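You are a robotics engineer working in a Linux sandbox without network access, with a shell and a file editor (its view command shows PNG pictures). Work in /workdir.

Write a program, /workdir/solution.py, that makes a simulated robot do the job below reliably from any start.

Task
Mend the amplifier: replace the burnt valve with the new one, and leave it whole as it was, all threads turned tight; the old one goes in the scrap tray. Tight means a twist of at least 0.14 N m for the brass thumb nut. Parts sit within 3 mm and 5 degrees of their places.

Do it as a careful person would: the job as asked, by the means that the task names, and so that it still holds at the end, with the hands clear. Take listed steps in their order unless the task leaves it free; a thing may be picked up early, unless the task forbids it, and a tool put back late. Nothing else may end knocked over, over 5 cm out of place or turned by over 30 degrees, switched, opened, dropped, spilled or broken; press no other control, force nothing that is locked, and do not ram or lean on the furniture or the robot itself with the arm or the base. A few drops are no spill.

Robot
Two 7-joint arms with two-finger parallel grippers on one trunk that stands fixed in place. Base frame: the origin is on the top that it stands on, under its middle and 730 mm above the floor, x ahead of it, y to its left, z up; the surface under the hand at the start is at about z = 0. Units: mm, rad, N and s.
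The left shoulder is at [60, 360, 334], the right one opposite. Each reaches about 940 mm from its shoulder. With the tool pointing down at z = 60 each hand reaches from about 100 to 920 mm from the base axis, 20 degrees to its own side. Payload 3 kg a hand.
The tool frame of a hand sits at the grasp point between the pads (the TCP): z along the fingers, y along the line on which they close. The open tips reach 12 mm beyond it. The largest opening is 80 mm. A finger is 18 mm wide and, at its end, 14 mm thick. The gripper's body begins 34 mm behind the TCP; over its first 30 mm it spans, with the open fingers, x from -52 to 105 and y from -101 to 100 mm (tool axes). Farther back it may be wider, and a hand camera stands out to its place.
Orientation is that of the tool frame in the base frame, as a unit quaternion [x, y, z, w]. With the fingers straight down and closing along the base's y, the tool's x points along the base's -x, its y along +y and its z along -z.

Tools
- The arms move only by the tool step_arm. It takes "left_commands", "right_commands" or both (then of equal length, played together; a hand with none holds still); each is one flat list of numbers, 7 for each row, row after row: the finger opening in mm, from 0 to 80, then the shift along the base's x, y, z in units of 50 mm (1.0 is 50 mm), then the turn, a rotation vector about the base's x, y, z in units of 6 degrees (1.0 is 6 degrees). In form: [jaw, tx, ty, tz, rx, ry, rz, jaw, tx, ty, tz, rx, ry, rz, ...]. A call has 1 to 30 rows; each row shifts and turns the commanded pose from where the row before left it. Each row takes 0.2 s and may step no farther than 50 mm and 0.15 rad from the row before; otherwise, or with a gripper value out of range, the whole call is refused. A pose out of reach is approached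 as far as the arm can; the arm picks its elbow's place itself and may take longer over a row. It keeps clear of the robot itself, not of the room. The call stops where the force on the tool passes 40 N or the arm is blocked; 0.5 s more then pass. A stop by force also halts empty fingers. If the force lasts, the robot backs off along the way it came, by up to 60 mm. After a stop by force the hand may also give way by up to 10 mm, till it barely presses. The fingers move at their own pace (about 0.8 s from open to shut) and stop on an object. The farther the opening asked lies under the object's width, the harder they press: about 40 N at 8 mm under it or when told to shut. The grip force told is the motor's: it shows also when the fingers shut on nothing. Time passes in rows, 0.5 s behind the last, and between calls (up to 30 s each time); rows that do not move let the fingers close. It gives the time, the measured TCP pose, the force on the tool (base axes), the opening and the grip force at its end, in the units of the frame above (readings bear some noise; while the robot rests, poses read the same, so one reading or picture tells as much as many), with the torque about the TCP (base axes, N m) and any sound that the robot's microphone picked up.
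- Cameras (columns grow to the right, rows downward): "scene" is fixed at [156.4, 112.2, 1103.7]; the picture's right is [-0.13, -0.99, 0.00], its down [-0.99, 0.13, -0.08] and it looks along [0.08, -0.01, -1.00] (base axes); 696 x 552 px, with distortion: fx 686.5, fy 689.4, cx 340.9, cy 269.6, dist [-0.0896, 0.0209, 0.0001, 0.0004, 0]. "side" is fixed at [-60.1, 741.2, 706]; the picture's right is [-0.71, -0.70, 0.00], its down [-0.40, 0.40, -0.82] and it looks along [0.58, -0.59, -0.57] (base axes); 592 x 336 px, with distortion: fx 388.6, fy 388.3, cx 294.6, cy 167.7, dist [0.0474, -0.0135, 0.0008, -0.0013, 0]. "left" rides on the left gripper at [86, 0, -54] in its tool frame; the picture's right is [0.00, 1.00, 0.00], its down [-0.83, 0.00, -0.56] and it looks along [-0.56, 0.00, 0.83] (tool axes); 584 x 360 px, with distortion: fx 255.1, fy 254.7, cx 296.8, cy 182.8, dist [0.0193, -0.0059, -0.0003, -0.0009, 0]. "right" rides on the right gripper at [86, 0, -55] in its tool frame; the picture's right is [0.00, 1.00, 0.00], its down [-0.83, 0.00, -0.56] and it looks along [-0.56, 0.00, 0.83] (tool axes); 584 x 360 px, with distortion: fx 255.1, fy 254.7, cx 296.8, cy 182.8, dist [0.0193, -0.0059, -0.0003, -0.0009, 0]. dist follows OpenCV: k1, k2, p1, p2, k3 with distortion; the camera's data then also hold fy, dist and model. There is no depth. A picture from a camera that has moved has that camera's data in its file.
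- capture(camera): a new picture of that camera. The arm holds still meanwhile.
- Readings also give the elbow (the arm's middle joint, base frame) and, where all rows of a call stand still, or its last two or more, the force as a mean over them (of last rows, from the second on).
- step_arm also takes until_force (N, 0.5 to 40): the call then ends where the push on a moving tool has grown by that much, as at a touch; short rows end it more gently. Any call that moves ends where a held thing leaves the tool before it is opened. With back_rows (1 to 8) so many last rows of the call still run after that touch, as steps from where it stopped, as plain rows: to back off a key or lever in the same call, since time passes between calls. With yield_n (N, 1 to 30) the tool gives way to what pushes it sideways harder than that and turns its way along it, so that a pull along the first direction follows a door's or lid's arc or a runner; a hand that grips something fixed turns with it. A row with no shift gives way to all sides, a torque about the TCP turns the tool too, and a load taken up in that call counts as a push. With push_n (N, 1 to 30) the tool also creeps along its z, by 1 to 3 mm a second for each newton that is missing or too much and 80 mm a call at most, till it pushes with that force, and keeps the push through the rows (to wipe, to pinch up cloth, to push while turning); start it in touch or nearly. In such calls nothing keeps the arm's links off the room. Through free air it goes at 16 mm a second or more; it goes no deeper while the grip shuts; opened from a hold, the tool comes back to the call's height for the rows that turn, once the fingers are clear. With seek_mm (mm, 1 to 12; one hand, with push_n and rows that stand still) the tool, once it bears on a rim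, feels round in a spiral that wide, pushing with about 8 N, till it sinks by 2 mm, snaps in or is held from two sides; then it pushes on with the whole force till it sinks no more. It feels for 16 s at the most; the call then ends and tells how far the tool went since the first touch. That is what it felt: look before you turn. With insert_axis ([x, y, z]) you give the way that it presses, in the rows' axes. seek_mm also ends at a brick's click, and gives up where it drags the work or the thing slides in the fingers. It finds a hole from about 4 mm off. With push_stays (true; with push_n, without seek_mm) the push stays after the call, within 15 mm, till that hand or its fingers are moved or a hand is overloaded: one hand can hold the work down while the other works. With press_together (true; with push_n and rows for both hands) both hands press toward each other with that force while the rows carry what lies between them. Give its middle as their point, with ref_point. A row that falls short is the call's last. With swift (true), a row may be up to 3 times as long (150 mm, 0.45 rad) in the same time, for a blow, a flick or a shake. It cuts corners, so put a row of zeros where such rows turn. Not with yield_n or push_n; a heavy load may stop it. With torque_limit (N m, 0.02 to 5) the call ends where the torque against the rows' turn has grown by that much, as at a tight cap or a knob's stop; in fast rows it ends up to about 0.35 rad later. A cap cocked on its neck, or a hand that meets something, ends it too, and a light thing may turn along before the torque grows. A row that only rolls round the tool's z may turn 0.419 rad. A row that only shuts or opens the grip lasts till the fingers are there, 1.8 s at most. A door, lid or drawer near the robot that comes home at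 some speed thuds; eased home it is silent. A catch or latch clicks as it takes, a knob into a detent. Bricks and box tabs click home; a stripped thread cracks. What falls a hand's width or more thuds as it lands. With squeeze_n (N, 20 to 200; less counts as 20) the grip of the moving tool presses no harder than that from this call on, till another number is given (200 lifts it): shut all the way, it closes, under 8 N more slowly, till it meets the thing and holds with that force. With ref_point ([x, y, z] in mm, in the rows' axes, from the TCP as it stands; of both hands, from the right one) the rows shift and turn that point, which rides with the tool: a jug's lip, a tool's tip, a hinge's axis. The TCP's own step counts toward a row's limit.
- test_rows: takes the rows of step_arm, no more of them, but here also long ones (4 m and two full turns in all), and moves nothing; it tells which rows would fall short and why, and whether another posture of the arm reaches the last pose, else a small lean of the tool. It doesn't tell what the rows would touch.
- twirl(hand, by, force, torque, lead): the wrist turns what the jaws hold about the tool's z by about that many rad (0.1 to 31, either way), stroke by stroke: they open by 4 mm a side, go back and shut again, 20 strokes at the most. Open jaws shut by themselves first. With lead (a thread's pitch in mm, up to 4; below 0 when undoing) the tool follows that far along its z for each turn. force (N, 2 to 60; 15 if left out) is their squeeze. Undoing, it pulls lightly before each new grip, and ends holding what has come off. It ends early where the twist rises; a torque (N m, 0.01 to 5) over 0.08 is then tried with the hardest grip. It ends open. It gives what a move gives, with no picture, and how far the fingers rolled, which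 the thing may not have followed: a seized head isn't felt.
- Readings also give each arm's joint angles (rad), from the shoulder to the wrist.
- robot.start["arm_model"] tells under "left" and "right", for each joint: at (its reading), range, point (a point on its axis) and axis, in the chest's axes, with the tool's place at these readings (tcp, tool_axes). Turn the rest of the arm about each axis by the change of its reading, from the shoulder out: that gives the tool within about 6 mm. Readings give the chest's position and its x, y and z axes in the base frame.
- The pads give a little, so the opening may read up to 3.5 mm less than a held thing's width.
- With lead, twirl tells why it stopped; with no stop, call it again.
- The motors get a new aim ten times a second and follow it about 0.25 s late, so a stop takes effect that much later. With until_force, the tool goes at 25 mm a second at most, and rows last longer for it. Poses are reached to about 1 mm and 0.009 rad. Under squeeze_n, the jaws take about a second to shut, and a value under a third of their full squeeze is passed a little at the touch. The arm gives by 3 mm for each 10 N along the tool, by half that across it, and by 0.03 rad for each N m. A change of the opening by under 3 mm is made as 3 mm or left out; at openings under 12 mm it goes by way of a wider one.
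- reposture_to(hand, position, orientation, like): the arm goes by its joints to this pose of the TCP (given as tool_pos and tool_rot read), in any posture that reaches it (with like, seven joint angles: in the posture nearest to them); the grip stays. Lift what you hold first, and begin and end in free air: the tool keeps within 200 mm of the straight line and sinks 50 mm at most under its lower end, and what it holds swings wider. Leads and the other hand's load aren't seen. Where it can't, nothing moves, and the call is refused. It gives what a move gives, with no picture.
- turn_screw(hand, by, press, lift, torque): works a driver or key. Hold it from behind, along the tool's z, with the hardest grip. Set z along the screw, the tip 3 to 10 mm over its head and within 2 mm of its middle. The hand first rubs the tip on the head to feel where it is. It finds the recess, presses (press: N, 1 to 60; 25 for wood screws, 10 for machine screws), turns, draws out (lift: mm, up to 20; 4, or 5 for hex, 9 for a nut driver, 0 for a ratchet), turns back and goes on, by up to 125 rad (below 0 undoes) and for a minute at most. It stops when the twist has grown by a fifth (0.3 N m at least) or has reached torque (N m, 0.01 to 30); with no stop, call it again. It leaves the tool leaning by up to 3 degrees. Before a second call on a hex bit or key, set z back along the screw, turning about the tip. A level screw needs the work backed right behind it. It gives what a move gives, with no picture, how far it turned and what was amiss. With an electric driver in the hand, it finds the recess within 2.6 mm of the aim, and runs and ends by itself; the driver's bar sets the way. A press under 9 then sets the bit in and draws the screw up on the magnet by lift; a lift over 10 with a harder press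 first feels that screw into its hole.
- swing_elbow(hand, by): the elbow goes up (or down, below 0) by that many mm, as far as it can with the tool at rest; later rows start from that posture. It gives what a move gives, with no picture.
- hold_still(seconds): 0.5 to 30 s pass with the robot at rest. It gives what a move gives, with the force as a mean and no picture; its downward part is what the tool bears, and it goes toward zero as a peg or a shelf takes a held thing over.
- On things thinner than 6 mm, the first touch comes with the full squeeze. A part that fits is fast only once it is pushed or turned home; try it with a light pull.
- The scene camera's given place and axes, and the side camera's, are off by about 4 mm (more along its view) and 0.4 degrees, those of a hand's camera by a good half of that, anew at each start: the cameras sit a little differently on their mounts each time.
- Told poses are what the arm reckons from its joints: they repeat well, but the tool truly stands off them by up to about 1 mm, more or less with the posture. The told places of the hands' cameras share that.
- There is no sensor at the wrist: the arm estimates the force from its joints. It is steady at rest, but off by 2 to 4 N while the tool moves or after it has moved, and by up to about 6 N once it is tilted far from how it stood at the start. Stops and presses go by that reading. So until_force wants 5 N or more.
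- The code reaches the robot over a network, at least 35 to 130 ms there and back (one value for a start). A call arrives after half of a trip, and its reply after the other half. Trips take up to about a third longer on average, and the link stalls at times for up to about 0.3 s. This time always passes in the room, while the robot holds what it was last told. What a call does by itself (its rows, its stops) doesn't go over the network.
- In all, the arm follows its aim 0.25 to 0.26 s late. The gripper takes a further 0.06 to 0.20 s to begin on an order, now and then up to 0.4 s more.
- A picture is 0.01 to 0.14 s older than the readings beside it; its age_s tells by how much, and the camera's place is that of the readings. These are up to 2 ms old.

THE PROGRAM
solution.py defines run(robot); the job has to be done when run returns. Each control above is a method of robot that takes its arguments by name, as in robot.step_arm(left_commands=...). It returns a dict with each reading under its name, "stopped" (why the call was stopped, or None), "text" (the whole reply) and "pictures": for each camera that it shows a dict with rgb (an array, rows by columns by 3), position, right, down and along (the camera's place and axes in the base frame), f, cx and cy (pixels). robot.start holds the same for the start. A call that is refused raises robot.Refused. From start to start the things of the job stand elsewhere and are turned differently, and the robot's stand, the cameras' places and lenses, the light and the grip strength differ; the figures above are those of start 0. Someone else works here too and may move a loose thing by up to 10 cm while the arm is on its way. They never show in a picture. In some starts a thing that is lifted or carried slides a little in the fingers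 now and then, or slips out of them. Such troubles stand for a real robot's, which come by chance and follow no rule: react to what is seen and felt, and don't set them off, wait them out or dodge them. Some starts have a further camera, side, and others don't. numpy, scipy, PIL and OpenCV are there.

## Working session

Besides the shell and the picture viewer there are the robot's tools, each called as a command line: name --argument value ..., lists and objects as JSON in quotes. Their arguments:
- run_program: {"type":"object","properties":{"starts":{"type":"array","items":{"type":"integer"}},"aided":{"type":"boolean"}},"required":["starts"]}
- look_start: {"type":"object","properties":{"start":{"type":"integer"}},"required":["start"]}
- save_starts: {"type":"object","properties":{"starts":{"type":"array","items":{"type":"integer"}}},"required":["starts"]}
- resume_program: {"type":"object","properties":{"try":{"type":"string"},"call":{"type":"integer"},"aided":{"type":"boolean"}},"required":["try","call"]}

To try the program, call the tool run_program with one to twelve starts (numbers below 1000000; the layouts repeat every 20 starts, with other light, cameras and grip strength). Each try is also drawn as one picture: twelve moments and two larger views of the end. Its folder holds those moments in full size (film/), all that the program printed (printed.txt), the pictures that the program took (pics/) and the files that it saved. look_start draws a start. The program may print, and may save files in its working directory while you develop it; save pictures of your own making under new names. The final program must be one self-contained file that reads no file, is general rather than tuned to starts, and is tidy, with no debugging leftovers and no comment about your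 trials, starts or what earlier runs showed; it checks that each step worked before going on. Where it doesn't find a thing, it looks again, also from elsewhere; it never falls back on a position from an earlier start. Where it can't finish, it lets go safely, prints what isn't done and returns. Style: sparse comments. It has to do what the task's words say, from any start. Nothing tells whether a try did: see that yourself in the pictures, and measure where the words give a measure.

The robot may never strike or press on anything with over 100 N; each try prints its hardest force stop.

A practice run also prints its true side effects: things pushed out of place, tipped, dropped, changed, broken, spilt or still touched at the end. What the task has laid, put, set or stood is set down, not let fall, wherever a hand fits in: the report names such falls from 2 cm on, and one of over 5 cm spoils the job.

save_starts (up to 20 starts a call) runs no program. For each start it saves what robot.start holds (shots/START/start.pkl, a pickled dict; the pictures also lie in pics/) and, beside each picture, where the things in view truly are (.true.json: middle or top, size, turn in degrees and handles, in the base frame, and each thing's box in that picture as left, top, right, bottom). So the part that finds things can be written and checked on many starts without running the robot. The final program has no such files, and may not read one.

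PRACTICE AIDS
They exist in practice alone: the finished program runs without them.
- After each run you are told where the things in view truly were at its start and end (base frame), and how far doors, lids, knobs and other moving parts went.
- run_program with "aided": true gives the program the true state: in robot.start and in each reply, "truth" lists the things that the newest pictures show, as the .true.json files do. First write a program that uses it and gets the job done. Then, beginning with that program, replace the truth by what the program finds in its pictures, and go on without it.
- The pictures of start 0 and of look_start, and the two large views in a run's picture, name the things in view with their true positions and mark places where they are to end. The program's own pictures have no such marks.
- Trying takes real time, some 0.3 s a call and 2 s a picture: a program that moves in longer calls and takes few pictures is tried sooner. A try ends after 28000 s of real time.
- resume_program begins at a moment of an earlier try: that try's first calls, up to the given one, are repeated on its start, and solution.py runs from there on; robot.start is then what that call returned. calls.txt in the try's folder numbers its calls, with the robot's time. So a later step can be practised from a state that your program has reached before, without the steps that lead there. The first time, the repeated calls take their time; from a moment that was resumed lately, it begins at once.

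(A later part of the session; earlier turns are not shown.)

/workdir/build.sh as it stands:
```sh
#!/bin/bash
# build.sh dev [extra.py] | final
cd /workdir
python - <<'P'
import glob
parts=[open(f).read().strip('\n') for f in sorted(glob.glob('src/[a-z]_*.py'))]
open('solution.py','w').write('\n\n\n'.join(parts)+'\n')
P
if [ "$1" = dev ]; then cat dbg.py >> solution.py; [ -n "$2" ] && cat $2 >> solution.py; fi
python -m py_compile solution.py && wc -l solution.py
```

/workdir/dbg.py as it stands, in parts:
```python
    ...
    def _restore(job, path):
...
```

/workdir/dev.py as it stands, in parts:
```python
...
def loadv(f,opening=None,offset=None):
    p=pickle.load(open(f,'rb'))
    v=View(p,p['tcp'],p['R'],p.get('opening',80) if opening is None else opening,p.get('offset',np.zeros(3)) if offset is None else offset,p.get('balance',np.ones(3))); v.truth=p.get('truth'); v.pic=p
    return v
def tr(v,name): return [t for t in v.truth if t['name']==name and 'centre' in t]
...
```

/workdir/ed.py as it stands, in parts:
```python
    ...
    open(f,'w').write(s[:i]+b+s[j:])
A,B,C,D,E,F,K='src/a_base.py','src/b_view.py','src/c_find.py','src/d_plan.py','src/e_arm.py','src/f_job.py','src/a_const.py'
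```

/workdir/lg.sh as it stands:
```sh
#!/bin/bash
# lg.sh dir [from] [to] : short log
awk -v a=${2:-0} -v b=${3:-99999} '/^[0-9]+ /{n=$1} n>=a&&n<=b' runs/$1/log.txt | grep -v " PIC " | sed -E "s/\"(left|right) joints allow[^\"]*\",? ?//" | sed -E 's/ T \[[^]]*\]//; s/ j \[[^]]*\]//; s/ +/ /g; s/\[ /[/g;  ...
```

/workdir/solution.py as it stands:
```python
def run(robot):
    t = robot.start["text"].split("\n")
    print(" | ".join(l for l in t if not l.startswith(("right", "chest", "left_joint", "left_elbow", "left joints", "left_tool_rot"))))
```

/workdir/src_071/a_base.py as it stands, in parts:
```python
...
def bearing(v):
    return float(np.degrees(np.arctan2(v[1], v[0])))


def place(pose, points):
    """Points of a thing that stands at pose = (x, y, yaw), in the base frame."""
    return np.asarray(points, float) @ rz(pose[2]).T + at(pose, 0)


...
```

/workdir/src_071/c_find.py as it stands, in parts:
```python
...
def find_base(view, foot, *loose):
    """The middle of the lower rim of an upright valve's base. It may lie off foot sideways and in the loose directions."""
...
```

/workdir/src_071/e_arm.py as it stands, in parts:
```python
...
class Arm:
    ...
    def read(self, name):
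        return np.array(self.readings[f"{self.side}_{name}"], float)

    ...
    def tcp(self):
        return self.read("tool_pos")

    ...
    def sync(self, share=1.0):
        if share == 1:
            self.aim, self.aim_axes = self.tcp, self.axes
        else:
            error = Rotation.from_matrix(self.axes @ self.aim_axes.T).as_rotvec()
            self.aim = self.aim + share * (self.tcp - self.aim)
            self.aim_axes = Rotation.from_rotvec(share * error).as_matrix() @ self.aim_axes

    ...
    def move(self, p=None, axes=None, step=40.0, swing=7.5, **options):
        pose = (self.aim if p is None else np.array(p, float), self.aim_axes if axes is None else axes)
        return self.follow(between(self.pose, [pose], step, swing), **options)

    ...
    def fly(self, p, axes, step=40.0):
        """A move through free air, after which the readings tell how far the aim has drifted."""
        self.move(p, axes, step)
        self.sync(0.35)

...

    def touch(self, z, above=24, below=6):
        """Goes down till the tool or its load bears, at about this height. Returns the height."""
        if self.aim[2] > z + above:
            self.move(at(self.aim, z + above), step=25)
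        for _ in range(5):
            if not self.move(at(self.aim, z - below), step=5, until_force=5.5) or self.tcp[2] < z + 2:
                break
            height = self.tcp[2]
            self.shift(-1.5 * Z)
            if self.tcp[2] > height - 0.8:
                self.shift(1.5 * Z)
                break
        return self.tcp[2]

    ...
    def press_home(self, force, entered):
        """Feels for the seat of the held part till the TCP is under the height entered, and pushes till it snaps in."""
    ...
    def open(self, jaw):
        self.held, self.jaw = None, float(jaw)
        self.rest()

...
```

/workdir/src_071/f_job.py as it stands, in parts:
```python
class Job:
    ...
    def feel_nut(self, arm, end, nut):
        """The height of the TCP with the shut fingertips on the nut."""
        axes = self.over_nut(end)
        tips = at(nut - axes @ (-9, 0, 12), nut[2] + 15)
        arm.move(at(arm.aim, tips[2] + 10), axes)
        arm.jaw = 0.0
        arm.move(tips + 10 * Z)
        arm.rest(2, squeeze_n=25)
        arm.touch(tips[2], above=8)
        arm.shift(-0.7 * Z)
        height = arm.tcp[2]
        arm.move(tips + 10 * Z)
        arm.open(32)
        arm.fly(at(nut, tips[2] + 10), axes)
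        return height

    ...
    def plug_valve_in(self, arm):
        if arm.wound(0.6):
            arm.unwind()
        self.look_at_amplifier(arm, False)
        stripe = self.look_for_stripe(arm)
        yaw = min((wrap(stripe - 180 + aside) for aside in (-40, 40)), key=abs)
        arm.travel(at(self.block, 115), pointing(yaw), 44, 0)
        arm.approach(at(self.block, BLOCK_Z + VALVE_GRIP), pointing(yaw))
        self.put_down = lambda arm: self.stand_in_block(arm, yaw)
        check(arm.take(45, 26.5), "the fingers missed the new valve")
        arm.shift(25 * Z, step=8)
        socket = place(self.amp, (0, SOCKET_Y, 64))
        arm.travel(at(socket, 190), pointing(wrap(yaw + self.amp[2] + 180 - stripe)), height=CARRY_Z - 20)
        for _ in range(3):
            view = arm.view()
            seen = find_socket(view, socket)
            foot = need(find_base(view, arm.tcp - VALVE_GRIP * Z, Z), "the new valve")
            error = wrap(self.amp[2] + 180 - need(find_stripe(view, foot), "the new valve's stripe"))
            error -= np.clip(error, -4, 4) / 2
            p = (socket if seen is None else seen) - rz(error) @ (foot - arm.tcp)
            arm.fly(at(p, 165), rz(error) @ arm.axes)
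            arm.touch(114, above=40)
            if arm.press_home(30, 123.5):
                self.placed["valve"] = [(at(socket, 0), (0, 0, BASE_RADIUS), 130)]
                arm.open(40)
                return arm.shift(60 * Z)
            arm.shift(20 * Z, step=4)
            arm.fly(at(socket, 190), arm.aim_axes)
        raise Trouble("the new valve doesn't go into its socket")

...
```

```bash
cd /workdir && cat dev.py | head -40; python - <<'P'
import glob,re,numpy as np
rows=[]
for f in sorted(glob.glob('runs/0[3-7]*/log.txt')):
    L=open(f).read().split('\n')
    for i,l in enumerate(L):
        if 'PIC' in l and 'plug_valve_in' in l:
            seg=L[i:i+40]
            fb=[s for s in seg[:6] if '= find_base' in s]
            if not fb or 'None' in fb[0]: continue
            n=[float(x) for x in re.findall(r'-?\d+\.?\d*',fb[0])]
            sag=n[5]-n[2]
            out=[]
            for s in seg[1:]:
                if 'PIC' in s: break
                if '= touch' in s: out.append('touch '+s.split()[2])
                elif 'press_home' in s:
                    m=re.search(r'at \[([^\]]*)\]',s)
                    out.append(('seek ' if 'seek_mm' in s else '')+m.group(1).split()[2]+('*' if 'snap' in s else ''))
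            rows.append((sag,f.split('/')[1],' '.join(out)))
rows.sort()
print(len(rows), np.percentile([r[0] for r in rows],[0,5,25,50,75,95,100]))
for r in rows[:8]+rows[len(rows)//2-3:len(rows)//2+3]+rows[-22:]: print('%.1f'%r[0],*r[1:])
P
```

```text
import glob,pickle,sys,os
import numpy as np
np.set_printoptions(precision=2,suppress=True,linewidth=200)
for f in sorted(glob.glob('/workdir/src/[a-z]_*.py')): exec(compile(open(f).read(),f,'exec'))
def loadv(f,opening=None,offset=None):
    p=pickle.load(open(f,'rb'))
    v=View(p,p['tcp'],p['R'],p.get('opening',80) if opening is None else opening,p.get('offset',np.zeros(3)) if offset is None else offset,p.get('balance',np.ones(3))); v.truth=p.get('truth'); v.pic=p
    return v
def tr(v,name): return [t for t in v.truth if t['name']==name and 'centre' in t]
def draw(v,pts,sc=4,half=None,img=None,col=(0,255,0),label=None):
    uv=v.project(np.asarray(pts,float).reshape(-1,3)); c=(uv.min(0)+uv.max(0))/2
    half=half or int((uv.max(0)-uv.min(0)).max()/2+10)
    hx,hy=(half,half) if np.isscalar(half) else half
    M=np.array([[sc,0,sc*(hx-c[0])],[0,sc,sc*(hy-c[1])]],float)
    src=v.rgb[...,::-1] if img is None else img
    im=cv2.warpAffine(np.clip(src,0,255).astype(np.uint8),M,(int(2*hx*sc),int(2*hy*sc)),flags=cv2.INTER_CUBIC)
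    if im.ndim==2: im=cv2.cvtColor(im,cv2.COLOR_GRAY2BGR)
    for u in uv@M[:,:2].T+M[:,2]: cv2.circle(im,(int(round(u[0])),int(round(u[1]))),1,col,-1)
    if label: cv2.putText(im,label,(3,12),0,.42,(0,255,255),1)
    return im
def sheet(ims,cols,out='/workdir/v/m.png'):
    h=max(i.shape[0] for i in ims);w=max(i.shape[1] for i in ims)
    ims=[cv2.copyMakeBorder(i,0,h-i.shape[0],0,w-i.shape[1],0) for i in ims]
    while len(ims)%cols: ims.append(ims[0]*0)
    cv2.imwrite(out,np.vstack([np.hstack(ims[i:i+cols]) for i in range(0,len(ims),cols)]))
157 [-6.58  -2.862 -0.61  -0.01   0.8    2.592  5.24 ]
-6.6 035_start0 touch 127.2 126.9 126.6 seek 113.5*
-5.5 035_start0 touch 126.7 126.7 126.6 seek 118.4 touch 78.0
-5.3 035_start0 touch 127.1 127. 126.9 seek 117.8
-5.3 035_start0 touch 127.0 126.9 126.7 seek 118.6
-5.1 035_start18 touch 126.8 126.8 126.7 seek 113.1*
-4.5 072_start1024 touch 126.8 126.9 seek 118.3 117.3 113.4*
-4.3 035_start9 touch 127.1 127.1 127.1 seek 113.7*
-2.9 053_start6 touch 127.6 127.8 seek 119.6 118.1 114.4*
-0.0 032_start3 
-0.0 035_start0 
-0.0 035_start0 
-0.0 035_start0 
-0.0 035_start0 
-0.0 035_start18 
1.4 057_start166 touch 124.2 121.1 118.8 114.4*
1.5 044_start25 touch 125.5 122.1 113.1*
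1.5 066_start218 touch 126.1 121. 118.5 114.3*
1.5 066_start213 touch 120.1 118.8 115.8 113.9*
1.5 044_start39 touch 123.1 121.8 116.3*
1.5 041_start25 touch 126.3 125.8 125.7 seek 121.9
1.5 044_start100 touch 120.2 118.7 113.8*
1.6 066_start215 touch 122.8 118.5 116.7 113.*
1.7 044_start111 touch 120.2 118.7 113.6*
2.1 057_start168 touch 120.0 119.5 118.4 114.1*
2.1 037_start2 touch 124.5 114.3*
2.2 048_start133 touch 123.0 119.5 115.8 114.2*
2.3 057_start163 touch 119.9 118.7 117.9 114.*
2.6 041_start25 touch 124.5 114.3*
2.7 054_start144 touch 124.1 120.8 118. 114.2*
3.2 057_start160 touch 124.7 122. 118.8 114.4*
3.4 044_start109 touch 121.2 120.6 115.5*
3.7 041_start25 touch 125.8 125.1 124.9 seek 125.3 touch 78.4
4.0 048_start132 touch 127.2 127.2 seek 118.9 114.3*
4.1 057_start170 touch 127.3 127.3 seek 119.1 117.7 114.*
4.3 058_start192 touch 126.8 126.8 seek 118.8 117.5 113.5*
5.2 063_start1000 touch 127.9 127.9 seek 119.5 118.5 114.2*
```

```bash
cd /workdir && cat > /tmp/ev.py <<'P'
exec(open('/workdir/dev.py').read())
import json
from PIL import Image
rows=[]
fs=sorted(glob.glob('runs/0[3-7]*/p*_l_plug_valve_in.pkl'))
print(len(fs))
for f in fs:
    v=loadv(f)
    if not v.truth or not tr(v,'new valve'): continue
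    t=tr(v,'new valve')[0]
    f0=v.tcp-VALVE_GRIP*Z
    a=find_base(v,f0,Z); b=find_base(v,f0,X,Z)
    if a is None or b is None: print('none',f,a,b); continue
    fw=rz(bearing(v.eye-f0))[:,0]
    rows.append((v.tcp[2]-t['centre'][2],t['tilt'],(np.array(t['centre'])-v.tcp)@fw,f0[2]-a[2],f0[2]-b[2],(b-f0)@fw))
R=np.array(rows); np.save('/tmp/R.npy',R)
print(len(R)); print('true hang, tilt, true x, sagZ, sagXZ, x')
print(np.percentile(R,[0,5,25,50,75,95,100],axis=0))
h=R[:,0]-np.median(R[:,0])
print('err Z',np.percentile(R[:,3]-h,[0,5,25,50,75,95,100])); print('err XZ',np.percentile(R[:,4]-h,[0,5,25,50,75,95,100]))
for r in R[np.argsort(-np.abs(R[:,3]))[:14]]: print(r)
P
python /tmp/ev.py
```

```text
163
none runs/030_start17/p0286_l_plug_valve_in.pkl None [426.7  373.14  26.31]
none runs/030_start17/p0288_l_plug_valve_in.pkl None [427.68 370.28  19.22]
none runs/030_start17/p0290_l_plug_valve_in.pkl None [424.89 372.38  30.55]
none runs/032_start14/p0272_l_plug_valve_in.pkl None [426.35 322.96  24.44]
none runs/032_start14/p0274_l_plug_valve_in.pkl None [426.63 322.29  21.84]
none runs/032_start14/p0276_l_plug_valve_in.pkl None [424.28 322.98  31.51]
none runs/032_start17/p0269_l_plug_valve_in.pkl None [430.6  371.42  18.47]
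none runs/032_start17/p0271_l_plug_valve_in.pkl None [427.66 365.74  13.15]
none runs/032_start17/p0273_l_plug_valve_in.pkl None [ 333.98  303.33 -146.  ]
none runs/032_start3/p0273_l_plug_valve_in.pkl None [492.91 260.26 -78.85]
none runs/032_start3/p0275_l_plug_valve_in.pkl None [429.25 268.78  29.66]
none runs/032_start3/p0277_l_plug_valve_in.pkl None [ 317.17  143.1  -245.09]
none runs/035_start0/p0252_l_plug_valve_in.pkl None [427.9  373.84  26.45]
none runs/035_start0/p0256_l_plug_valve_in.pkl None [426.9  371.81  30.67]
none runs/035_start0/p0312_l_plug_valve_in.pkl None [428.27 374.69  26.06]
none runs/035_start0/p0314_l_plug_valve_in.pkl None [429.42 372.15  30.37]
none runs/035_start0/p0316_l_plug_valve_in.pkl None None
none runs/035_start11/p0286_l_plug_valve_in.pkl None [425.84 325.32  24.49]
none runs/035_start11/p0288_l_plug_valve_in.pkl None [426.6  323.09  31.82]
none runs/035_start11/p0290_l_plug_valve_in.pkl None [421.69 322.13  15.81]
none runs/035_start18/p0366_l_plug_valve_in.pkl None [430.1  373.11  21.81]
none runs/035_start18/p0370_l_plug_valve_in.pkl None [426.53 373.63  31.06]
none runs/035_start4/p0287_l_plug_valve_in.pkl None [426.35 323.47  26.05]
none runs/035_start4/p0289_l_plug_valve_in.pkl None [427.63 322.68  21.8 ]
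none runs/035_start4/p0291_l_plug_valve_in.pkl None [426.77 322.61  32.13]
none runs/035_start7/p0252_l_plug_valve_in.pkl None [427.49 322.14  24.65]
none runs/035_start7/p0254_l_plug_valve_in.pkl None [430.72 300.81  -9.1 ]
none runs/035_start7/p0256_l_plug_valve_in.pkl None [424.27 320.8   31.92]
none runs/035_start9/p0241_l_plug_valve_in.pkl None [426.8  376.68  28.1 ]
none runs/035_start9/p0243_l_plug_valve_in.pkl None [429.32 373.87  20.92]
none runs/035_start9/p0245_l_plug_valve_in.pkl None [ 320.99  294.37 -181.55]
none runs/053_start0/p0269_l_plug_valve_in.pkl None None
none runs/053_start11/p0266_l_plug_valve_in.pkl None None
none runs/053_start2/p0292_l_plug_valve_in.pkl None None
none runs/053_start3/p0265_l_plug_valve_in.pkl None None
none runs/053_start6/p0258_l_plug_valve_in.pkl None None
127
true hang, tilt, true x, sagZ, sagXZ, x
[[ 24.9    0.   -20.97  -4.49  -3.34 -26.68]
 [ 25.43   0.    -1.62  -2.48  -2.34  -4.07]
 [ 26.     0.    -0.59  -0.77  -1.13  -1.48]
 [ 26.4    1.     0.     0.31   0.25  -0.17]
 [ 26.75   1.     0.77   1.13   2.6    0.87]
 [ 27.4    2.7    1.49   3.58   5.48   2.36]
 [ 72.4    7.     2.31  13.81  54.43   3.97]]
err Z [-33.7   -2.65  -0.76   0.15   1.09   3.09   5.15]
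err XZ [-3.02 -2.25 -0.98  0.18  2.32  5.58  8.43]
[ 72.3    0.   -20.93  13.81  51.8  -23.73]
[ 72.4    0.   -20.97  12.3   54.43 -26.68]
[27.1   1.    1.58  5.24  2.83  1.37]
[26.3   0.   -3.43 -4.49 -0.62 -2.6 ]
[25.9   1.    2.17  4.3   3.73  0.38]
[26.    0.    1.63  4.12 -2.16  3.97]
[26.3   1.    1.75  4.03  0.14  2.26]
[26.4   1.   -3.73 -3.92  1.5  -3.7 ]
[24.9   7.    2.11  3.65  3.31  0.21]
[28.4   1.    1.04  3.41  3.83 -0.28]
[26.5   1.    0.7   3.15 -0.62  2.42]
[27.4   0.   -1.29 -2.91 -1.01 -1.32]
[26.4   1.   -1.6  -2.85  2.38 -3.37]
[25.8   5.   -0.57 -2.69  5.29 -5.84]
```

resume_program --try "070_start1024" --call 257 --aided true

```text
start 1024: the program ran to its end; ended at 389 s after 0 calls; force stops 0; side effects: new valve is still touched; picture: runs/077_start1024/film.png
truly, at the start (base frame, mm): valve cage middle [352.0, 75.0, 117.0], turned -90.0 degrees; new valve middle [268.0, 166.0, 25.0], turned -68.0 degrees; output valve middle [352.0, 75.0, 93.0], turned -90.0 degrees; rectifier valve middle [352.0, 19.0, 90.0], turned -90.0 degrees; valve shield middle [352.0, 131.0, 98.0], turned -90.0 degrees; brass thumb nut middle [352.0, 199.0, 70.0], turned -90.0 degrees; brass thumb nut middle [352.0, -49.0, 70.0], turned -90.0 degrees; scrap tray top [439.0, -215.0, 14.0], turned -90.0 degrees; scrap tray middle [439.0, -215.0, 24.0], turned -90.0 degrees; leaflet middle [604.0, 75.0, 143.0], turned -90.0 degrees
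truly, at the end (base frame, mm): valve cage middle [244.0, -165.0, 67.0], turned -90.0 degrees; new valve middle [437.0, 413.0, 25.0], turned 62.0 degrees; output valve middle [353.0, 75.0, 93.0], turned -90.0 degrees; rectifier valve middle [353.0, 19.0, 90.0], turned -90.0 degrees; valve shield middle [400.0, -110.0, 48.0], turned -90.0 degrees; brass thumb nut middle [382.0, 207.0, 67.0], turned 97.0 degrees; brass thumb nut middle [382.0, -57.0, 67.0], turned 174.0 degrees; burnt valve middle [428.0, -214.0, 28.0], turned -156.0 degrees; scrap tray top [439.0, -215.0, 14.0], turned -90.0 degrees; amplifier chassis middle [386.0, 75.0, 66.0], turned -90.0 degrees; blue job board middle [440.0, 75.0, 13.0], turned -90.0 degrees; leaflet middle [604.0, 75.0, 143.0], turned -90.0 degrees
time_s: 389.0 | left_tool_pos: [449.9, 413.3, 39.0] | left_force: [1.3, -1.0, 0.2] | left_torque: [0.12, -0.02, 0.03] | left_opening: 26.0 | left_grip_force: 28.3 | stopped in row 5 (left hand): the force on the tool changed by as much as was asked; the commanded pose now lies on the row's line, as far along as the tool got
```

```bash
cd /workdir && ls runs/070_start1024/pics | grep png | tr '\n' ' ' | cut -c300-800; echo; cat runs/071_start1044/pics/327_left.json | cut -c1-600; grep -n "camera_offset\|white_balance" runs/072_start1044/log.txt; grep "^STATE" runs/072_start1044/log.txt | tr '\n' ' '
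```

```text
247_left.png 251_left.png 254_left.png 261_left.png 264_left.png 276_left.png 280_left.png 284_left.png 286_left.png 292_left.png 305_left.png 309_left.png 312_left.png 315_left.png 320_left.png 322_left.png 328_left.png 331_left.png 338_left.png 341_left.png 343_left.png 345_left.png 354_left.png 373_right.png 377_right.png 379_right.png 395_left.png 397_left.png 399_left.png 417_left.png 419_left.png 421_left.png 427_left.png 503_right.png 505_right.png 507_right.png 513_right.png 

{"position": [286.7, 75.1, 243.7], "right": [-0.6518, 0.7584, -0.0007], "down": [0.6272, 0.5395, 0.5619], "along": [0.4266, 0.3658, -0.8273], "f": 255.1, "cx": 296.8, "cy": 182.8, "fy": 254.7, "dist": [0.0193, -0.0059, -0.0003, -0.0009, 0], "model": "radial", "age_s": 0.045}
5:   = camera_offset ([ 1.2  -0.25 -1.45], 1.0) <- []
7:   = white_balance [0.97 1.01 1.02] <- []
13:   = camera_offset ([-0.19  3.   -2.82], 1.0) <- []
15:   = white_balance [1. 1. 1.] <- []
STATE 0 call 0 STATE 1 call 10 STATE 2 call 70 STATE 3 call 125 STATE 4 call 142 STATE 5 call 159 STATE 6 call 183 STATE 7 call 297 STATE 8 call 318 STATE 9 call 341 STATE 10 call 422 
```

```bash
cd /workdir && awk '$1>=299 && $1<=352 {printf "%s(%.1f)%s ", $1, $2-p, ($4=="step_arm"?"":$4); } {p=$2}' runs/070_start1024/calls.txt; echo; grep -h "passed its limit" runs/0[4-7]*/log.txt | sed -E 's/^[0-9]+ [0-9.]+ [lr] //; s/ at \[.*//' | sort | uniq -c | sort -rn | head -20; ls -d runs/0[4-7]*/log.txt | wc -l
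```

```text
299(0.1)capture 300(2.6) 301(0.1)capture 302(2.6) 303(0.1)capture 304(1.3) 305(2.0) 306(1.2) 307(1.4) 308(1.4) 309(2.8) 310(2.8) 311(0.8) 312(0.1)capture 313(0.8) 314(0.8) 315(2.4) 316(0.7) 317(1.1) 318(0.8) 319(0.8) 320(1.4) 321(1.4) 322(1.2) 323(1.4) 324(1.0) 325(1.2) 326(2.0) 327(1.5)reposture_to 328(2.1) 329(4.2) 330(0.1)capture 331(4.1) 332(1.0) 333(0.1)capture 334(1.0) 335(0.1)capture 336(1.0) 337(1.9) 338(1.4) 339(1.8) 340(2.4) 341(0.8) 342(4.8) 343(1.4) 344(1.4) 345(1.0) 346(1.2) 347(3.2) 348(1.6) 349(3.9) 350(0.1)capture 351(4.0) 352(0.1)capture 
      3 put_on_shield/take_shield/approach  {'until_force': 9}
      1 look_down/travel/fly  
      1 fit_new_valve/plug_valve_in/press_home  {'push_n': 30}
      1 fit_new_valve/plug_valve_in/press_home  {'push_n': 24.0}
      1 feel_nut/g/touch  {'until_force': 5.5}
121
```

resume_program --try "070_start1024" --call 322 --aided true

```text
start 1024: the program ran to its end; ended at 466 s after 0 calls; force stops 0; side effects: new valve is still touched; picture: runs/078_start1024/film.png
truly, at the start (base frame, mm): valve cage middle [352.0, 75.0, 117.0], turned -90.0 degrees; new valve middle [268.0, 166.0, 25.0], turned -68.0 degrees; output valve middle [352.0, 75.0, 93.0], turned -90.0 degrees; rectifier valve middle [352.0, 19.0, 90.0], turned -90.0 degrees; valve shield middle [352.0, 131.0, 98.0], turned -90.0 degrees; brass thumb nut middle [352.0, 199.0, 70.0], turned -90.0 degrees; brass thumb nut middle [352.0, -49.0, 70.0], turned -90.0 degrees; scrap tray top [439.0, -215.0, 14.0], turned -90.0 degrees; scrap tray middle [439.0, -215.0, 24.0], turned -90.0 degrees; leaflet middle [604.0, 75.0, 143.0], turned -90.0 degrees
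truly, at the end (base frame, mm): valve cage middle [244.0, -165.0, 67.0], turned -90.0 degrees; new valve middle [354.0, 130.0, 99.0], turned -69.0 degrees; output valve middle [353.0, 75.0, 93.0], turned -90.0 degrees; rectifier valve middle [353.0, 19.0, 90.0], turned -90.0 degrees; valve shield middle [400.0, -110.0, 48.0], turned -90.0 degrees; brass thumb nut middle [382.0, 207.0, 67.0], turned 97.0 degrees; brass thumb nut middle [382.0, -57.0, 67.0], turned 174.0 degrees; burnt valve middle [428.0, -214.0, 28.0], turned -156.0 degrees; scrap tray top [439.0, -215.0, 14.0], turned -90.0 degrees; amplifier chassis middle [386.0, 75.0, 66.0], turned -90.0 degrees; blue job board middle [440.0, 75.0, 13.0], turned -90.0 degrees; leaflet middle [604.0, 75.0, 143.0], turned -90.0 degrees; scrap tray middle [439.0, -215.0, 24.0], turned -90.0 degrees
time_s: 466.1 | left_tool_pos: [354.9, 130.0, 125.4] | left_force: [-2.3, -0.3, 21.3] | left_mean force: [-3.41, 1.0, 22.48] | left_torque: [0.37, 0.18, 0.03] | left_opening: 26.7 | left_grip_force: 48.6
```

```bash
cd /workdir && grep -E "^(255|257|312|322|323|324) " runs/070_start1024/calls.txt; grep -E "^(293) " runs/071_start1044/calls.txt; ls runs/078_start1024 runs/078_start1024/pics | tail -8 | tr '\n' ' '; python - <<'P'
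from PIL import Image, ImageDraw
W,H=292,240
sel=['276','292','328','345','354','373']
sheet=Image.new('RGB',(W*2*3,H*2*2))
import glob
for k,n in enumerate(sel):
    f=glob.glob(f'/workdir/runs/070_start1024/pics/{n}_*.png')[0]
    im=Image.open(f).crop((150,60,442,300)).resize((W*2,H*2),Image.LANCZOS)
    ImageDraw.Draw(im).text((5,5),n,fill='yellow')
    sheet.paste(im,((k%3)*W*2,(k//3)*H*2))
sheet.resize((1314,720)).save('/tmp/s1024.png')
P
```

```text
255 386.7 s step_arm
257 389.1 s step_arm
312 455.1 s capture
322 466.5 s step_arm
323 467.9 s step_arm
324 468.9 s step_arm
293 459.2 s step_arm
runs/078_start1024: calls.txt film film.png printed.txt solution.py ls: cannot access 'runs/078_start1024/pics': No such file or directory
```

View /tmp/s1024.png

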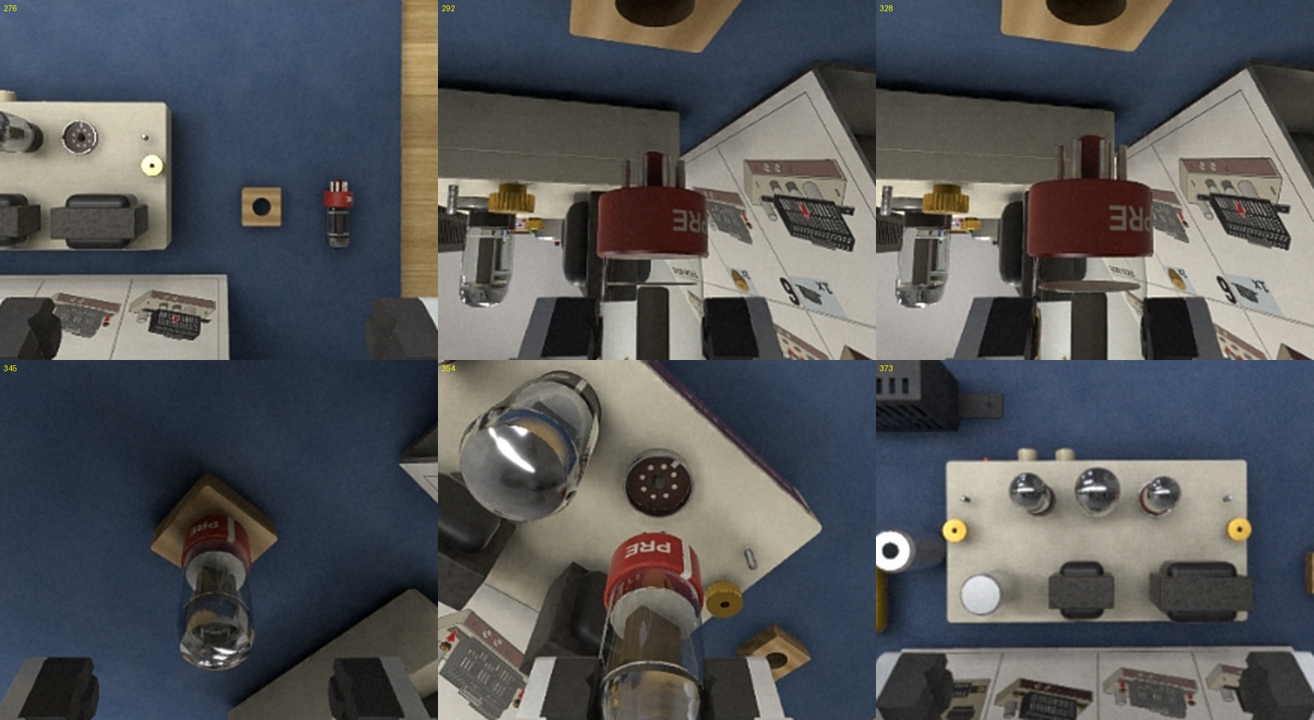

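```bash
cd /workdir && python - <<'P'
def sub(p, old, new):
    s=open(p).read(); assert s.count(old)==1,(p,old,s.count(old)); open(p,'w').write(s.replace(old,new))
E,F='src/e_arm.py','src/f_job.py'
sub(E,'def touch(self, z, above=24, below=6):','def touch(self, z, above=24, below=6, step=5):')
sub(E,'self.move(at(self.aim, z - below), step=5, until_force=5.5)','self.move(at(self.aim, z - below), step=step, until_force=5.5)')
sub(F,'arm.touch(tips[2], above=8)','arm.touch(tips[2], above=8, step=2)')
sub(F,'''height=CARRY_Z - 20)
        for _ in range(3):
            view = arm.view()
''','''height=CARRY_Z - 20)
        self.press_valve_in(arm, socket)

    def press_valve_in(self, arm, socket):
        for _ in range(3):
            view = arm.view()
''')
sub(F,'''            arm.fly(at(p, 165), rz(error) @ arm.axes)
            arm.touch(114, above=40)
            if arm.press_home(30, 123.5):
''','''            sag = arm.tcp[2] - VALVE_GRIP - foot[2]
            slid = sag if sag > 5.5 else 0  # A smaller sag can't be told from a slight tilt.
            arm.fly(at(p, 165 + slid), rz(error) @ arm.axes)
            arm.touch(114 + slid, above=40)
            if arm.press_home(30, 123.5 + slid):
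''')
P
cat > /tmp/x.py <<'P'
def run(robot):
    job = Job(robot); _restore(job, '/workdir/runs/072_start1044/state06.pkl')
    arm = job.arm = job.left
    arm.sync(); arm.jaw, arm.held, arm.snapped = 0.0, arm.opening, False
    job.press_valve_in(arm, place(job.amp, (0, SOCKET_Y, 64)))
    arm.view()
P
./build.sh dev /tmp/x.py
```

```text
1676 solution.py
```

resume_program --try "071_start1044" --call 285 --aided true

```text
start 1044: the program ran to its end; ended at 451 s after 14 calls; force stops 0; side effects: none; picture: runs/079_start1044/film.png
truly, at the start (base frame, mm): valve cage middle [352.0, 75.0, 117.0], turned -90.0 degrees; new valve middle [268.0, 166.0, 25.0], turned -68.0 degrees; output valve middle [352.0, 75.0, 93.0], turned -90.0 degrees; rectifier valve middle [352.0, 19.0, 90.0], turned -90.0 degrees; valve shield middle [352.0, 131.0, 98.0], turned -90.0 degrees; brass thumb nut middle [352.0, 199.0, 70.0], turned -90.0 degrees; brass thumb nut middle [352.0, -49.0, 70.0], turned -90.0 degrees; scrap tray top [439.0, -215.0, 14.0], turned -90.0 degrees; leaflet middle [604.0, 75.0, 143.0], turned -90.0 degrees; scrap tray middle [439.0, -215.0, 24.0], turned -90.0 degrees; amplifier chassis middle [385.0, 75.0, 66.0], turned -90.0 degrees
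truly, at the end (base frame, mm): valve cage middle [243.0, -166.0, 67.0], turned -90.0 degrees; new valve middle [353.0, 131.0, 88.0], turned -92.0 degrees; output valve middle [353.0, 75.0, 93.0], turned -90.0 degrees; rectifier valve middle [353.0, 19.0, 90.0], turned -90.0 degrees; valve shield middle [400.0, -109.0, 48.0], turned -90.0 degrees; brass thumb nut middle [382.0, 209.0, 67.0], turned 47.0 degrees; brass thumb nut middle [380.0, -59.0, 67.0], turned -45.0 degrees; burnt valve middle [434.0, -220.0, 28.0], turned -154.0 degrees; scrap tray top [440.0, -215.0, 14.0], turned -90.0 degrees; amplifier chassis middle [386.0, 75.0, 66.0], turned -90.0 degrees; blue job board middle [440.0, 75.0, 13.0], turned -90.0 degrees; leaflet middle [604.0, 75.0, 143.0], turned -90.0 degrees; scrap tray middle [440.0, -215.0, 24.0], turned -90.0 degrees
```

```bash
cd /workdir && d=$(ls runs | tail -1); W=220 ./lg.sh $d | grep -v TRUTH
```

```text
 = find_socket [353.03 130.67 64.] <- ['[351.13 130.13 64.]']
 = find_base [352.14 129.83 126.39] <- ['[351.3 130.8 136.9]', '[0. 0. 1.]']
 = find_stripe -185.53 <- ['[352.14 129.83 126.39]']
185 436.7 l press_valve_in/fly at [352.5 131.2 176.2] F [-0.2 0.4 0.5] op 26.2 37.8 
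186 437.5 l press_valve_in/g/touch at [352.8 130.8 164.4] F [-1.8 0.3 0.5] op 26.2 37.9 
187 439.8 l press_valve_in/g/touch {'until_force': 5.5} at [352.8 130.8 136.5] F [-1.4 0.1 0.2] op 26.2 38.2 ['stop 8 : the force on the tool changed by as much as was asked; the commanded pose now li']
188 440.6 l press_valve_in/g/touch at [352.8 132.2 135.4] F [-1.5 0.3 0.5] op 26.2 37.9 
189 441.7 l press_valve_in/g/touch {'until_force': 5.5} at [352.3 131.7 133.7] F [-1.2 0.9 2.4] op 26.2 38.0 ['stop 3 : the force on the tool changed by as much as was asked; the commanded pose now li']
190 442.5 l press_valve_in/g/touch at [352.4 131.8 133.2] F [-1.3 2.8 5.1] op 26.2 38.4 
191 443.3 l press_valve_in/g/touch at [352.4 132.1 133.6] F [-1.3 1.5 3.] op 26.2 38.0 
 = touch 133.6 <- []
192 444.8 l press_valve_in/press_home {'push_n': 10} at [352.8 131.9 132.1] F [-1.9 1.9 7.3] op 26.2 37.4 
193 446.2 l press_valve_in/press_home {'push_n': 18.0} at [352.9 131.5 127.7] F [-4.2 4.5 15.2] op 26.2 38.0 
194 447.6 l press_valve_in/press_home {'push_n': 24.0} at [353.1 131.1 123.2] F [-9.2 6.1 25.6] op 26.2 37.9 ['heard: snap']
195 449.4 l press_valve_in/open at [353. 131.1 123.3] F [-1.2 1.7 0.2] op 40.3 0.1 
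196 450.4 l press_valve_in at [352.6 131.7 177.6] F [-1.1 -0.6 -0.4] op 40.3 0.0 
```

```bash
cd /workdir && ./build.sh dev
```

```text
1670 solution.py
```

run_program --starts '[1037,1057,1058,1059,1060,1061]' --aided true

```text
start 1037: the program ran to its end; ended at 816 s after 511 calls; force stops 0; side effects: none; picture: runs/080_start1037/film.png
truly, at the start (base frame, mm): valve cage middle [352.0, 125.0, 117.0], turned -90.0 degrees; new valve middle [410.0, 442.0, 25.0], turned 84.0 degrees; output valve middle [352.0, 125.0, 93.0], turned -90.0 degrees; rectifier valve middle [352.0, 69.0, 90.0], turned -90.0 degrees; valve shield middle [352.0, 181.0, 98.0], turned -90.0 degrees; brass thumb nut middle [352.0, 249.0, 70.0], turned -90.0 degrees; brass thumb nut middle [352.0, 1.0, 70.0], turned -90.0 degrees; scrap tray top [439.0, -165.0, 14.0], turned -90.0 degrees; amplifier chassis middle [385.0, 125.0, 66.0], turned -90.0 degrees; leaflet middle [604.0, 125.0, 143.0], turned -90.0 degrees; blue job board middle [440.0, 125.0, 13.0], turned -90.0 degrees; scrap tray middle [439.0, -165.0, 24.0], turned -90.0 degrees
truly, at the end (base frame, mm): valve cage middle [353.0, 125.0, 117.0], turned -90.0 degrees; new valve middle [353.0, 181.0, 88.0], turned -93.0 degrees; output valve middle [353.0, 125.0, 93.0], turned -90.0 degrees; rectifier valve middle [353.0, 69.0, 90.0], turned -90.0 degrees; valve shield middle [353.0, 181.0, 98.0], turned -89.0 degrees; brass thumb nut middle [353.0, 249.0, 70.0], turned 145.0 degrees; brass thumb nut middle [353.0, 1.0, 70.0], turned 133.0 degrees; burnt valve middle [435.0, -172.0, 28.0], turned -156.0 degrees; scrap tray top [440.0, -165.0, 14.0], turned -90.0 degrees
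! 173 ['take_off_shield', 'set_shield_down'] a part slipped out of the hand
Setback in trying to take off the shield: a part slipped out of the hand.

start 1057: the program ran to its end; ended at 746 s after 497 calls; force stops 0; side effects: none; picture: runs/080_start1057/film.png
truly, at the start (base frame, mm): valve cage middle [352.0, 125.0, 117.0], turned -90.0 degrees; new valve middle [410.0, 442.0, 25.0], turned 84.0 degrees; output valve middle [352.0, 125.0, 93.0], turned -90.0 degrees; rectifier valve middle [352.0, 69.0, 90.0], turned -90.0 degrees; valve shield middle [352.0, 181.0, 98.0], turned -90.0 degrees; brass thumb nut middle [352.0, 249.0, 70.0], turned -90.0 degrees; brass thumb nut middle [352.0, 1.0, 70.0], turned -90.0 degrees; scrap tray top [440.0, -165.0, 14.0], turned -90.0 degrees; leaflet middle [604.0, 125.0, 143.0], turned -90.0 degrees; scrap tray middle [440.0, -165.0, 24.0], turned -90.0 degrees; amplifier chassis middle [385.0, 125.0, 66.0], turned -90.0 degrees; blue job board middle [440.0, 125.0, 13.0], turned -90.0 degrees
truly, at the end (base frame, mm): valve cage middle [353.0, 124.0, 117.0], turned -90.0 degrees; new valve middle [353.0, 181.0, 88.0], turned -91.0 degrees; output valve middle [353.0, 125.0, 93.0], turned -90.0 degrees; rectifier valve middle [353.0, 69.0, 90.0], turned -90.0 degrees; valve shield middle [353.0, 181.0, 98.0], turned -90.0 degrees; brass thumb nut middle [353.0, 249.0, 70.0], turned 30.0 degrees; brass thumb nut middle [353.0, 1.0, 70.0], turned 144.0 degrees; burnt valve middle [439.0, -164.0, 29.0], turned -71.0 degrees; scrap tray top [440.0, -165.0, 14.0], turned -90.0 degrees

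start 1058: the program ran to its end; ended at 772 s after 514 calls; force stops 0; side effects: none; picture: runs/080_start1058/film.png
truly, at the start (base frame, mm): valve cage middle [352.0, 125.0, 117.0], turned -90.0 degrees; new valve middle [376.0, 413.0, 25.0], turned -143.0 degrees; output valve middle [352.0, 125.0, 93.0], turned -90.0 degrees; rectifier valve middle [352.0, 69.0, 90.0], turned -90.0 degrees; valve shield middle [352.0, 181.0, 98.0], turned -90.0 degrees; brass thumb nut middle [352.0, 249.0, 70.0], turned -90.0 degrees; brass thumb nut middle [352.0, 1.0, 70.0], turned -90.0 degrees; scrap tray top [439.0, -165.0, 14.0], turned -90.0 degrees; leaflet middle [604.0, 125.0, 143.0], turned -90.0 degrees; scrap tray middle [439.0, -165.0, 24.0], turned -90.0 degrees
truly, at the end (base frame, mm): valve cage middle [353.0, 125.0, 117.0], turned -90.0 degrees; new valve middle [352.0, 181.0, 87.0], turned -90.0 degrees; output valve middle [352.0, 125.0, 93.0], turned -90.0 degrees; rectifier valve middle [352.0, 69.0, 90.0], turned -90.0 degrees; valve shield middle [352.0, 181.0, 98.0], turned -90.0 degrees; brass thumb nut middle [352.0, 249.0, 70.0], turned -127.0 degrees; brass thumb nut middle [352.0, 1.0, 70.0], turned 130.0 degrees; burnt valve middle [430.0, -167.0, 28.0], turned -160.0 degrees; scrap tray top [439.0, -165.0, 14.0], turned -90.0 degrees

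start 1059: the program ran to its end; ended at 720 s after 487 calls; force stops 0; side effects: none; picture: runs/080_start1059/film.png
truly, at the start (base frame, mm): valve cage middle [352.0, 75.0, 117.0], turned -90.0 degrees; new valve middle [341.0, 285.0, 25.0], turned 145.0 degrees; output valve middle [352.0, 75.0, 93.0], turned -90.0 degrees; rectifier valve middle [352.0, 19.0, 90.0], turned -90.0 degrees; valve shield middle [352.0, 131.0, 98.0], turned -90.0 degrees; brass thumb nut middle [352.0, 199.0, 70.0], turned -90.0 degrees; brass thumb nut middle [352.0, -49.0, 70.0], turned -90.0 degrees; scrap tray top [439.0, -215.0, 14.0], turned -90.0 degrees; scrap tray middle [439.0, -215.0, 24.0], turned -90.0 degrees; leaflet middle [604.0, 75.0, 143.0], turned -90.0 degrees
truly, at the end (base frame, mm): valve cage middle [353.0, 75.0, 117.0], turned -90.0 degrees; new valve middle [353.0, 131.0, 88.0], turned -89.0 degrees; output valve middle [353.0, 75.0, 93.0], turned -90.0 degrees; rectifier valve middle [353.0, 19.0, 90.0], turned -90.0 degrees; valve shield middle [353.0, 131.0, 98.0], turned -90.0 degrees; brass thumb nut middle [353.0, -49.0, 70.0], turned -138.0 degrees; burnt valve middle [426.0, -212.0, 28.0], turned -159.0 degrees; scrap tray top [440.0, -215.0, 14.0], turned -90.0 degrees

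start 1060: the program ran to its end; ended at 777 s after 506 calls; force stops 0; side effects: none; picture: runs/080_start1060/film.png
truly, at the start (base frame, mm): valve cage middle [352.0, 125.0, 117.0], turned -90.0 degrees; new valve middle [389.0, 397.0, 25.0], turned -123.0 degrees; output valve middle [352.0, 125.0, 93.0], turned -90.0 degrees; rectifier valve middle [352.0, 69.0, 90.0], turned -90.0 degrees; valve shield middle [352.0, 181.0, 98.0], turned -90.0 degrees; brass thumb nut middle [352.0, 249.0, 70.0], turned -90.0 degrees; brass thumb nut middle [352.0, 1.0, 70.0], turned -90.0 degrees; scrap tray top [439.0, -165.0, 14.0], turned -90.0 degrees; leaflet middle [604.0, 125.0, 143.0], turned -90.0 degrees; scrap tray middle [439.0, -165.0, 24.0], turned -90.0 degrees; amplifier chassis middle [385.0, 125.0, 66.0], turned -90.0 degrees; blue job board middle [440.0, 125.0, 13.0], turned -90.0 degrees
truly, at the end (base frame, mm): valve cage middle [353.0, 125.0, 117.0], turned -90.0 degrees; new valve middle [353.0, 181.0, 87.0], turned -89.0 degrees; output valve middle [352.0, 125.0, 93.0], turned -90.0 degrees; rectifier valve middle [352.0, 69.0, 90.0], turned -90.0 degrees; valve shield middle [352.0, 181.0, 98.0], turned -90.0 degrees; brass thumb nut middle [353.0, 249.0, 70.0], turned -98.0 degrees; brass thumb nut middle [352.0, 1.0, 70.0], turned 11.0 degrees; burnt valve middle [426.0, -163.0, 28.0], turned -158.0 degrees; scrap tray top [440.0, -165.0, 14.0], turned -90.0 degrees
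! 258 ['fit_new_valve', 'plug_valve_in'] the new valve's stripe wasn't found
Setback in trying to plug the new valve in: the new valve's stripe wasn't found.

start 1061: the program ran to its end; ended at 772 s after 516 calls; force stops 0; side effects: none; picture: runs/080_start1061/film.png
truly, at the start (base frame, mm): valve cage middle [352.0, 75.0, 117.0], turned -90.0 degrees; new valve middle [261.0, 184.0, 25.0], turned -173.0 degrees; output valve middle [352.0, 75.0, 93.0], turned -90.0 degrees; rectifier valve middle [352.0, 19.0, 90.0], turned -90.0 degrees; valve shield middle [352.0, 131.0, 98.0], turned -90.0 degrees; brass thumb nut middle [352.0, 199.0, 70.0], turned -90.0 degrees; brass thumb nut middle [352.0, -49.0, 70.0], turned -90.0 degrees; scrap tray top [439.0, -215.0, 14.0], turned -90.0 degrees; leaflet middle [604.0, 75.0, 143.0], turned -90.0 degrees; amplifier chassis middle [385.0, 75.0, 66.0], turned -90.0 degrees; blue job board middle [440.0, 75.0, 13.0], turned -90.0 degrees; scrap tray middle [439.0, -215.0, 24.0], turned -90.0 degrees
truly, at the end (base frame, mm): valve cage middle [353.0, 75.0, 117.0], turned -90.0 degrees; new valve middle [353.0, 131.0, 87.0], turned -89.0 degrees; output valve middle [353.0, 75.0, 93.0], turned -90.0 degrees; rectifier valve middle [353.0, 19.0, 90.0], turned -90.0 degrees; valve shield middle [353.0, 131.0, 98.0], turned -90.0 degrees; brass thumb nut middle [353.0, 199.0, 70.0], turned -65.0 degrees; brass thumb nut middle [353.0, -49.0, 70.0], turned -169.0 degrees; burnt valve middle [440.0, -229.0, 28.0], turned -153.0 degrees; scrap tray top [440.0, -215.0, 14.0], turned -90.0 degrees
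```

```bash
cd /workdir && for d in runs/080_start* runs/072_start*; do echo -n "$d: "; grep "= feel_nut" $d/log.txt | awk '{printf "%s ", $3}'; echo -n " | touches: "; grep -c "feel_nut/g/touch  {'until" $d/log.txt | tr '\n' ' '; echo -n " strokes: "; grep "= stroke" $d/log.txt | awk '{printf "%s", $3}'; echo; done; W=170 ./lg.sh 080_start1037 | grep -A3 "feel_nut/g/touch {'until" | head -24
```

```text
runs/080_start1037: 92.0 91.9 91.9 92.2  | touches: 4  strokes: 00000001101001011
runs/080_start1057: 91.8 92.0 92.3 91.8  | touches: 4  strokes: 000000101100111
runs/080_start1058: 91.7 92.1 92.3 91.6  | touches: 4  strokes: 0000001110001011
runs/080_start1059: 91.9 91.7 91.7 91.7  | touches: 4  strokes: 00000011100111
runs/080_start1060: 92.4 92.4 92.4 92.5  | touches: 4  strokes: 00000011100111
runs/080_start1061: 92.4 92.3 92.7 92.2  | touches: 4  strokes: 00000011100111
runs/072_start1024: 92.0 92.1 92.1 92.0  | touches: 4  strokes: 0000001011001011
runs/072_start1037: 91.9 92.0 92.1 92.1  | touches: 4  strokes: 00000011100111
runs/072_start1044: 92.1 92.1 91.9 92.3  | touches: 4  strokes: 00000011100111
27 30.1 r feel_nut/g/touch {'until_force': 5.5} at [355.5 247.9 92.] F [-2.2 -1.4 2.4] op 0.0 33.4 ['stop 6 : the force on the tool changed by as much as was asked; the c
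 = touch 92.0 <- []
28 31.0 r take_off_nut/g/feel_nut at [355.6 248. 92.] F [-2. -2.2 4.2] op 0.0 33.3 
29 31.8 r take_off_nut/g/feel_nut at [355.2 247.5 101.7] F [-0.7 0.7 -1.1] op 0.0 33.5 
--
96 144.6 l feel_nut/g/touch {'until_force': 5.5} at [353.3 3.1 91.9] F [-0.2 -1.4 2.2] op 0.0 33.5 ['stop 7 : the force on the tool changed by as much as was asked; the c
 = touch 91.9 <- []
97 145.4 l take_off_nut/g/feel_nut at [353.4 3.1 91.9] F [-0.2 -0.8 4.5] op 0.0 32.9 
98 146.3 l take_off_nut/g/feel_nut at [353.1 3.7 102.1] F [0.3 -2. 0.4] op 0.0 33.3 
--
394 637.8 l feel_nut/g/touch {'until_force': 5.5} at [353.6 2.8 92.] F [0.6 -0.7 2.8] op 0.0 33.2 ['stop 6 : the force on the tool changed by as much as was asked; the co
 = touch 92.0 <- []
395 638.7 l run_nut_down/g/feel_nut at [353.7 2.9 91.9] F [0. 0.4 5.2] op 0.0 33.2 
396 639.5 l run_nut_down/g/feel_nut at [353.2 3.4 101.8] F [1.5 -0.5 1.8] op 0.0 33.3 
--
484 781.3 r feel_nut/g/touch {'until_force': 5.5} at [354.9 247.8 92.2] F [-2. -0.8 1.2] op 0.0 33.2 ['stop 7 : the force on the tool changed by as much as was asked; the
 = touch 92.2 <- []
485 782.1 r run_nut_down/g/feel_nut at [355.1 247.8 92.2] F [-2.1 -1.8 3.4] op 0.0 33.3 
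486 782.9 r run_nut_down/g/feel_nut at [354.8 247.6 101.8] F [-3.1 -0.4 -1.9] op 0.0 32.8 
```

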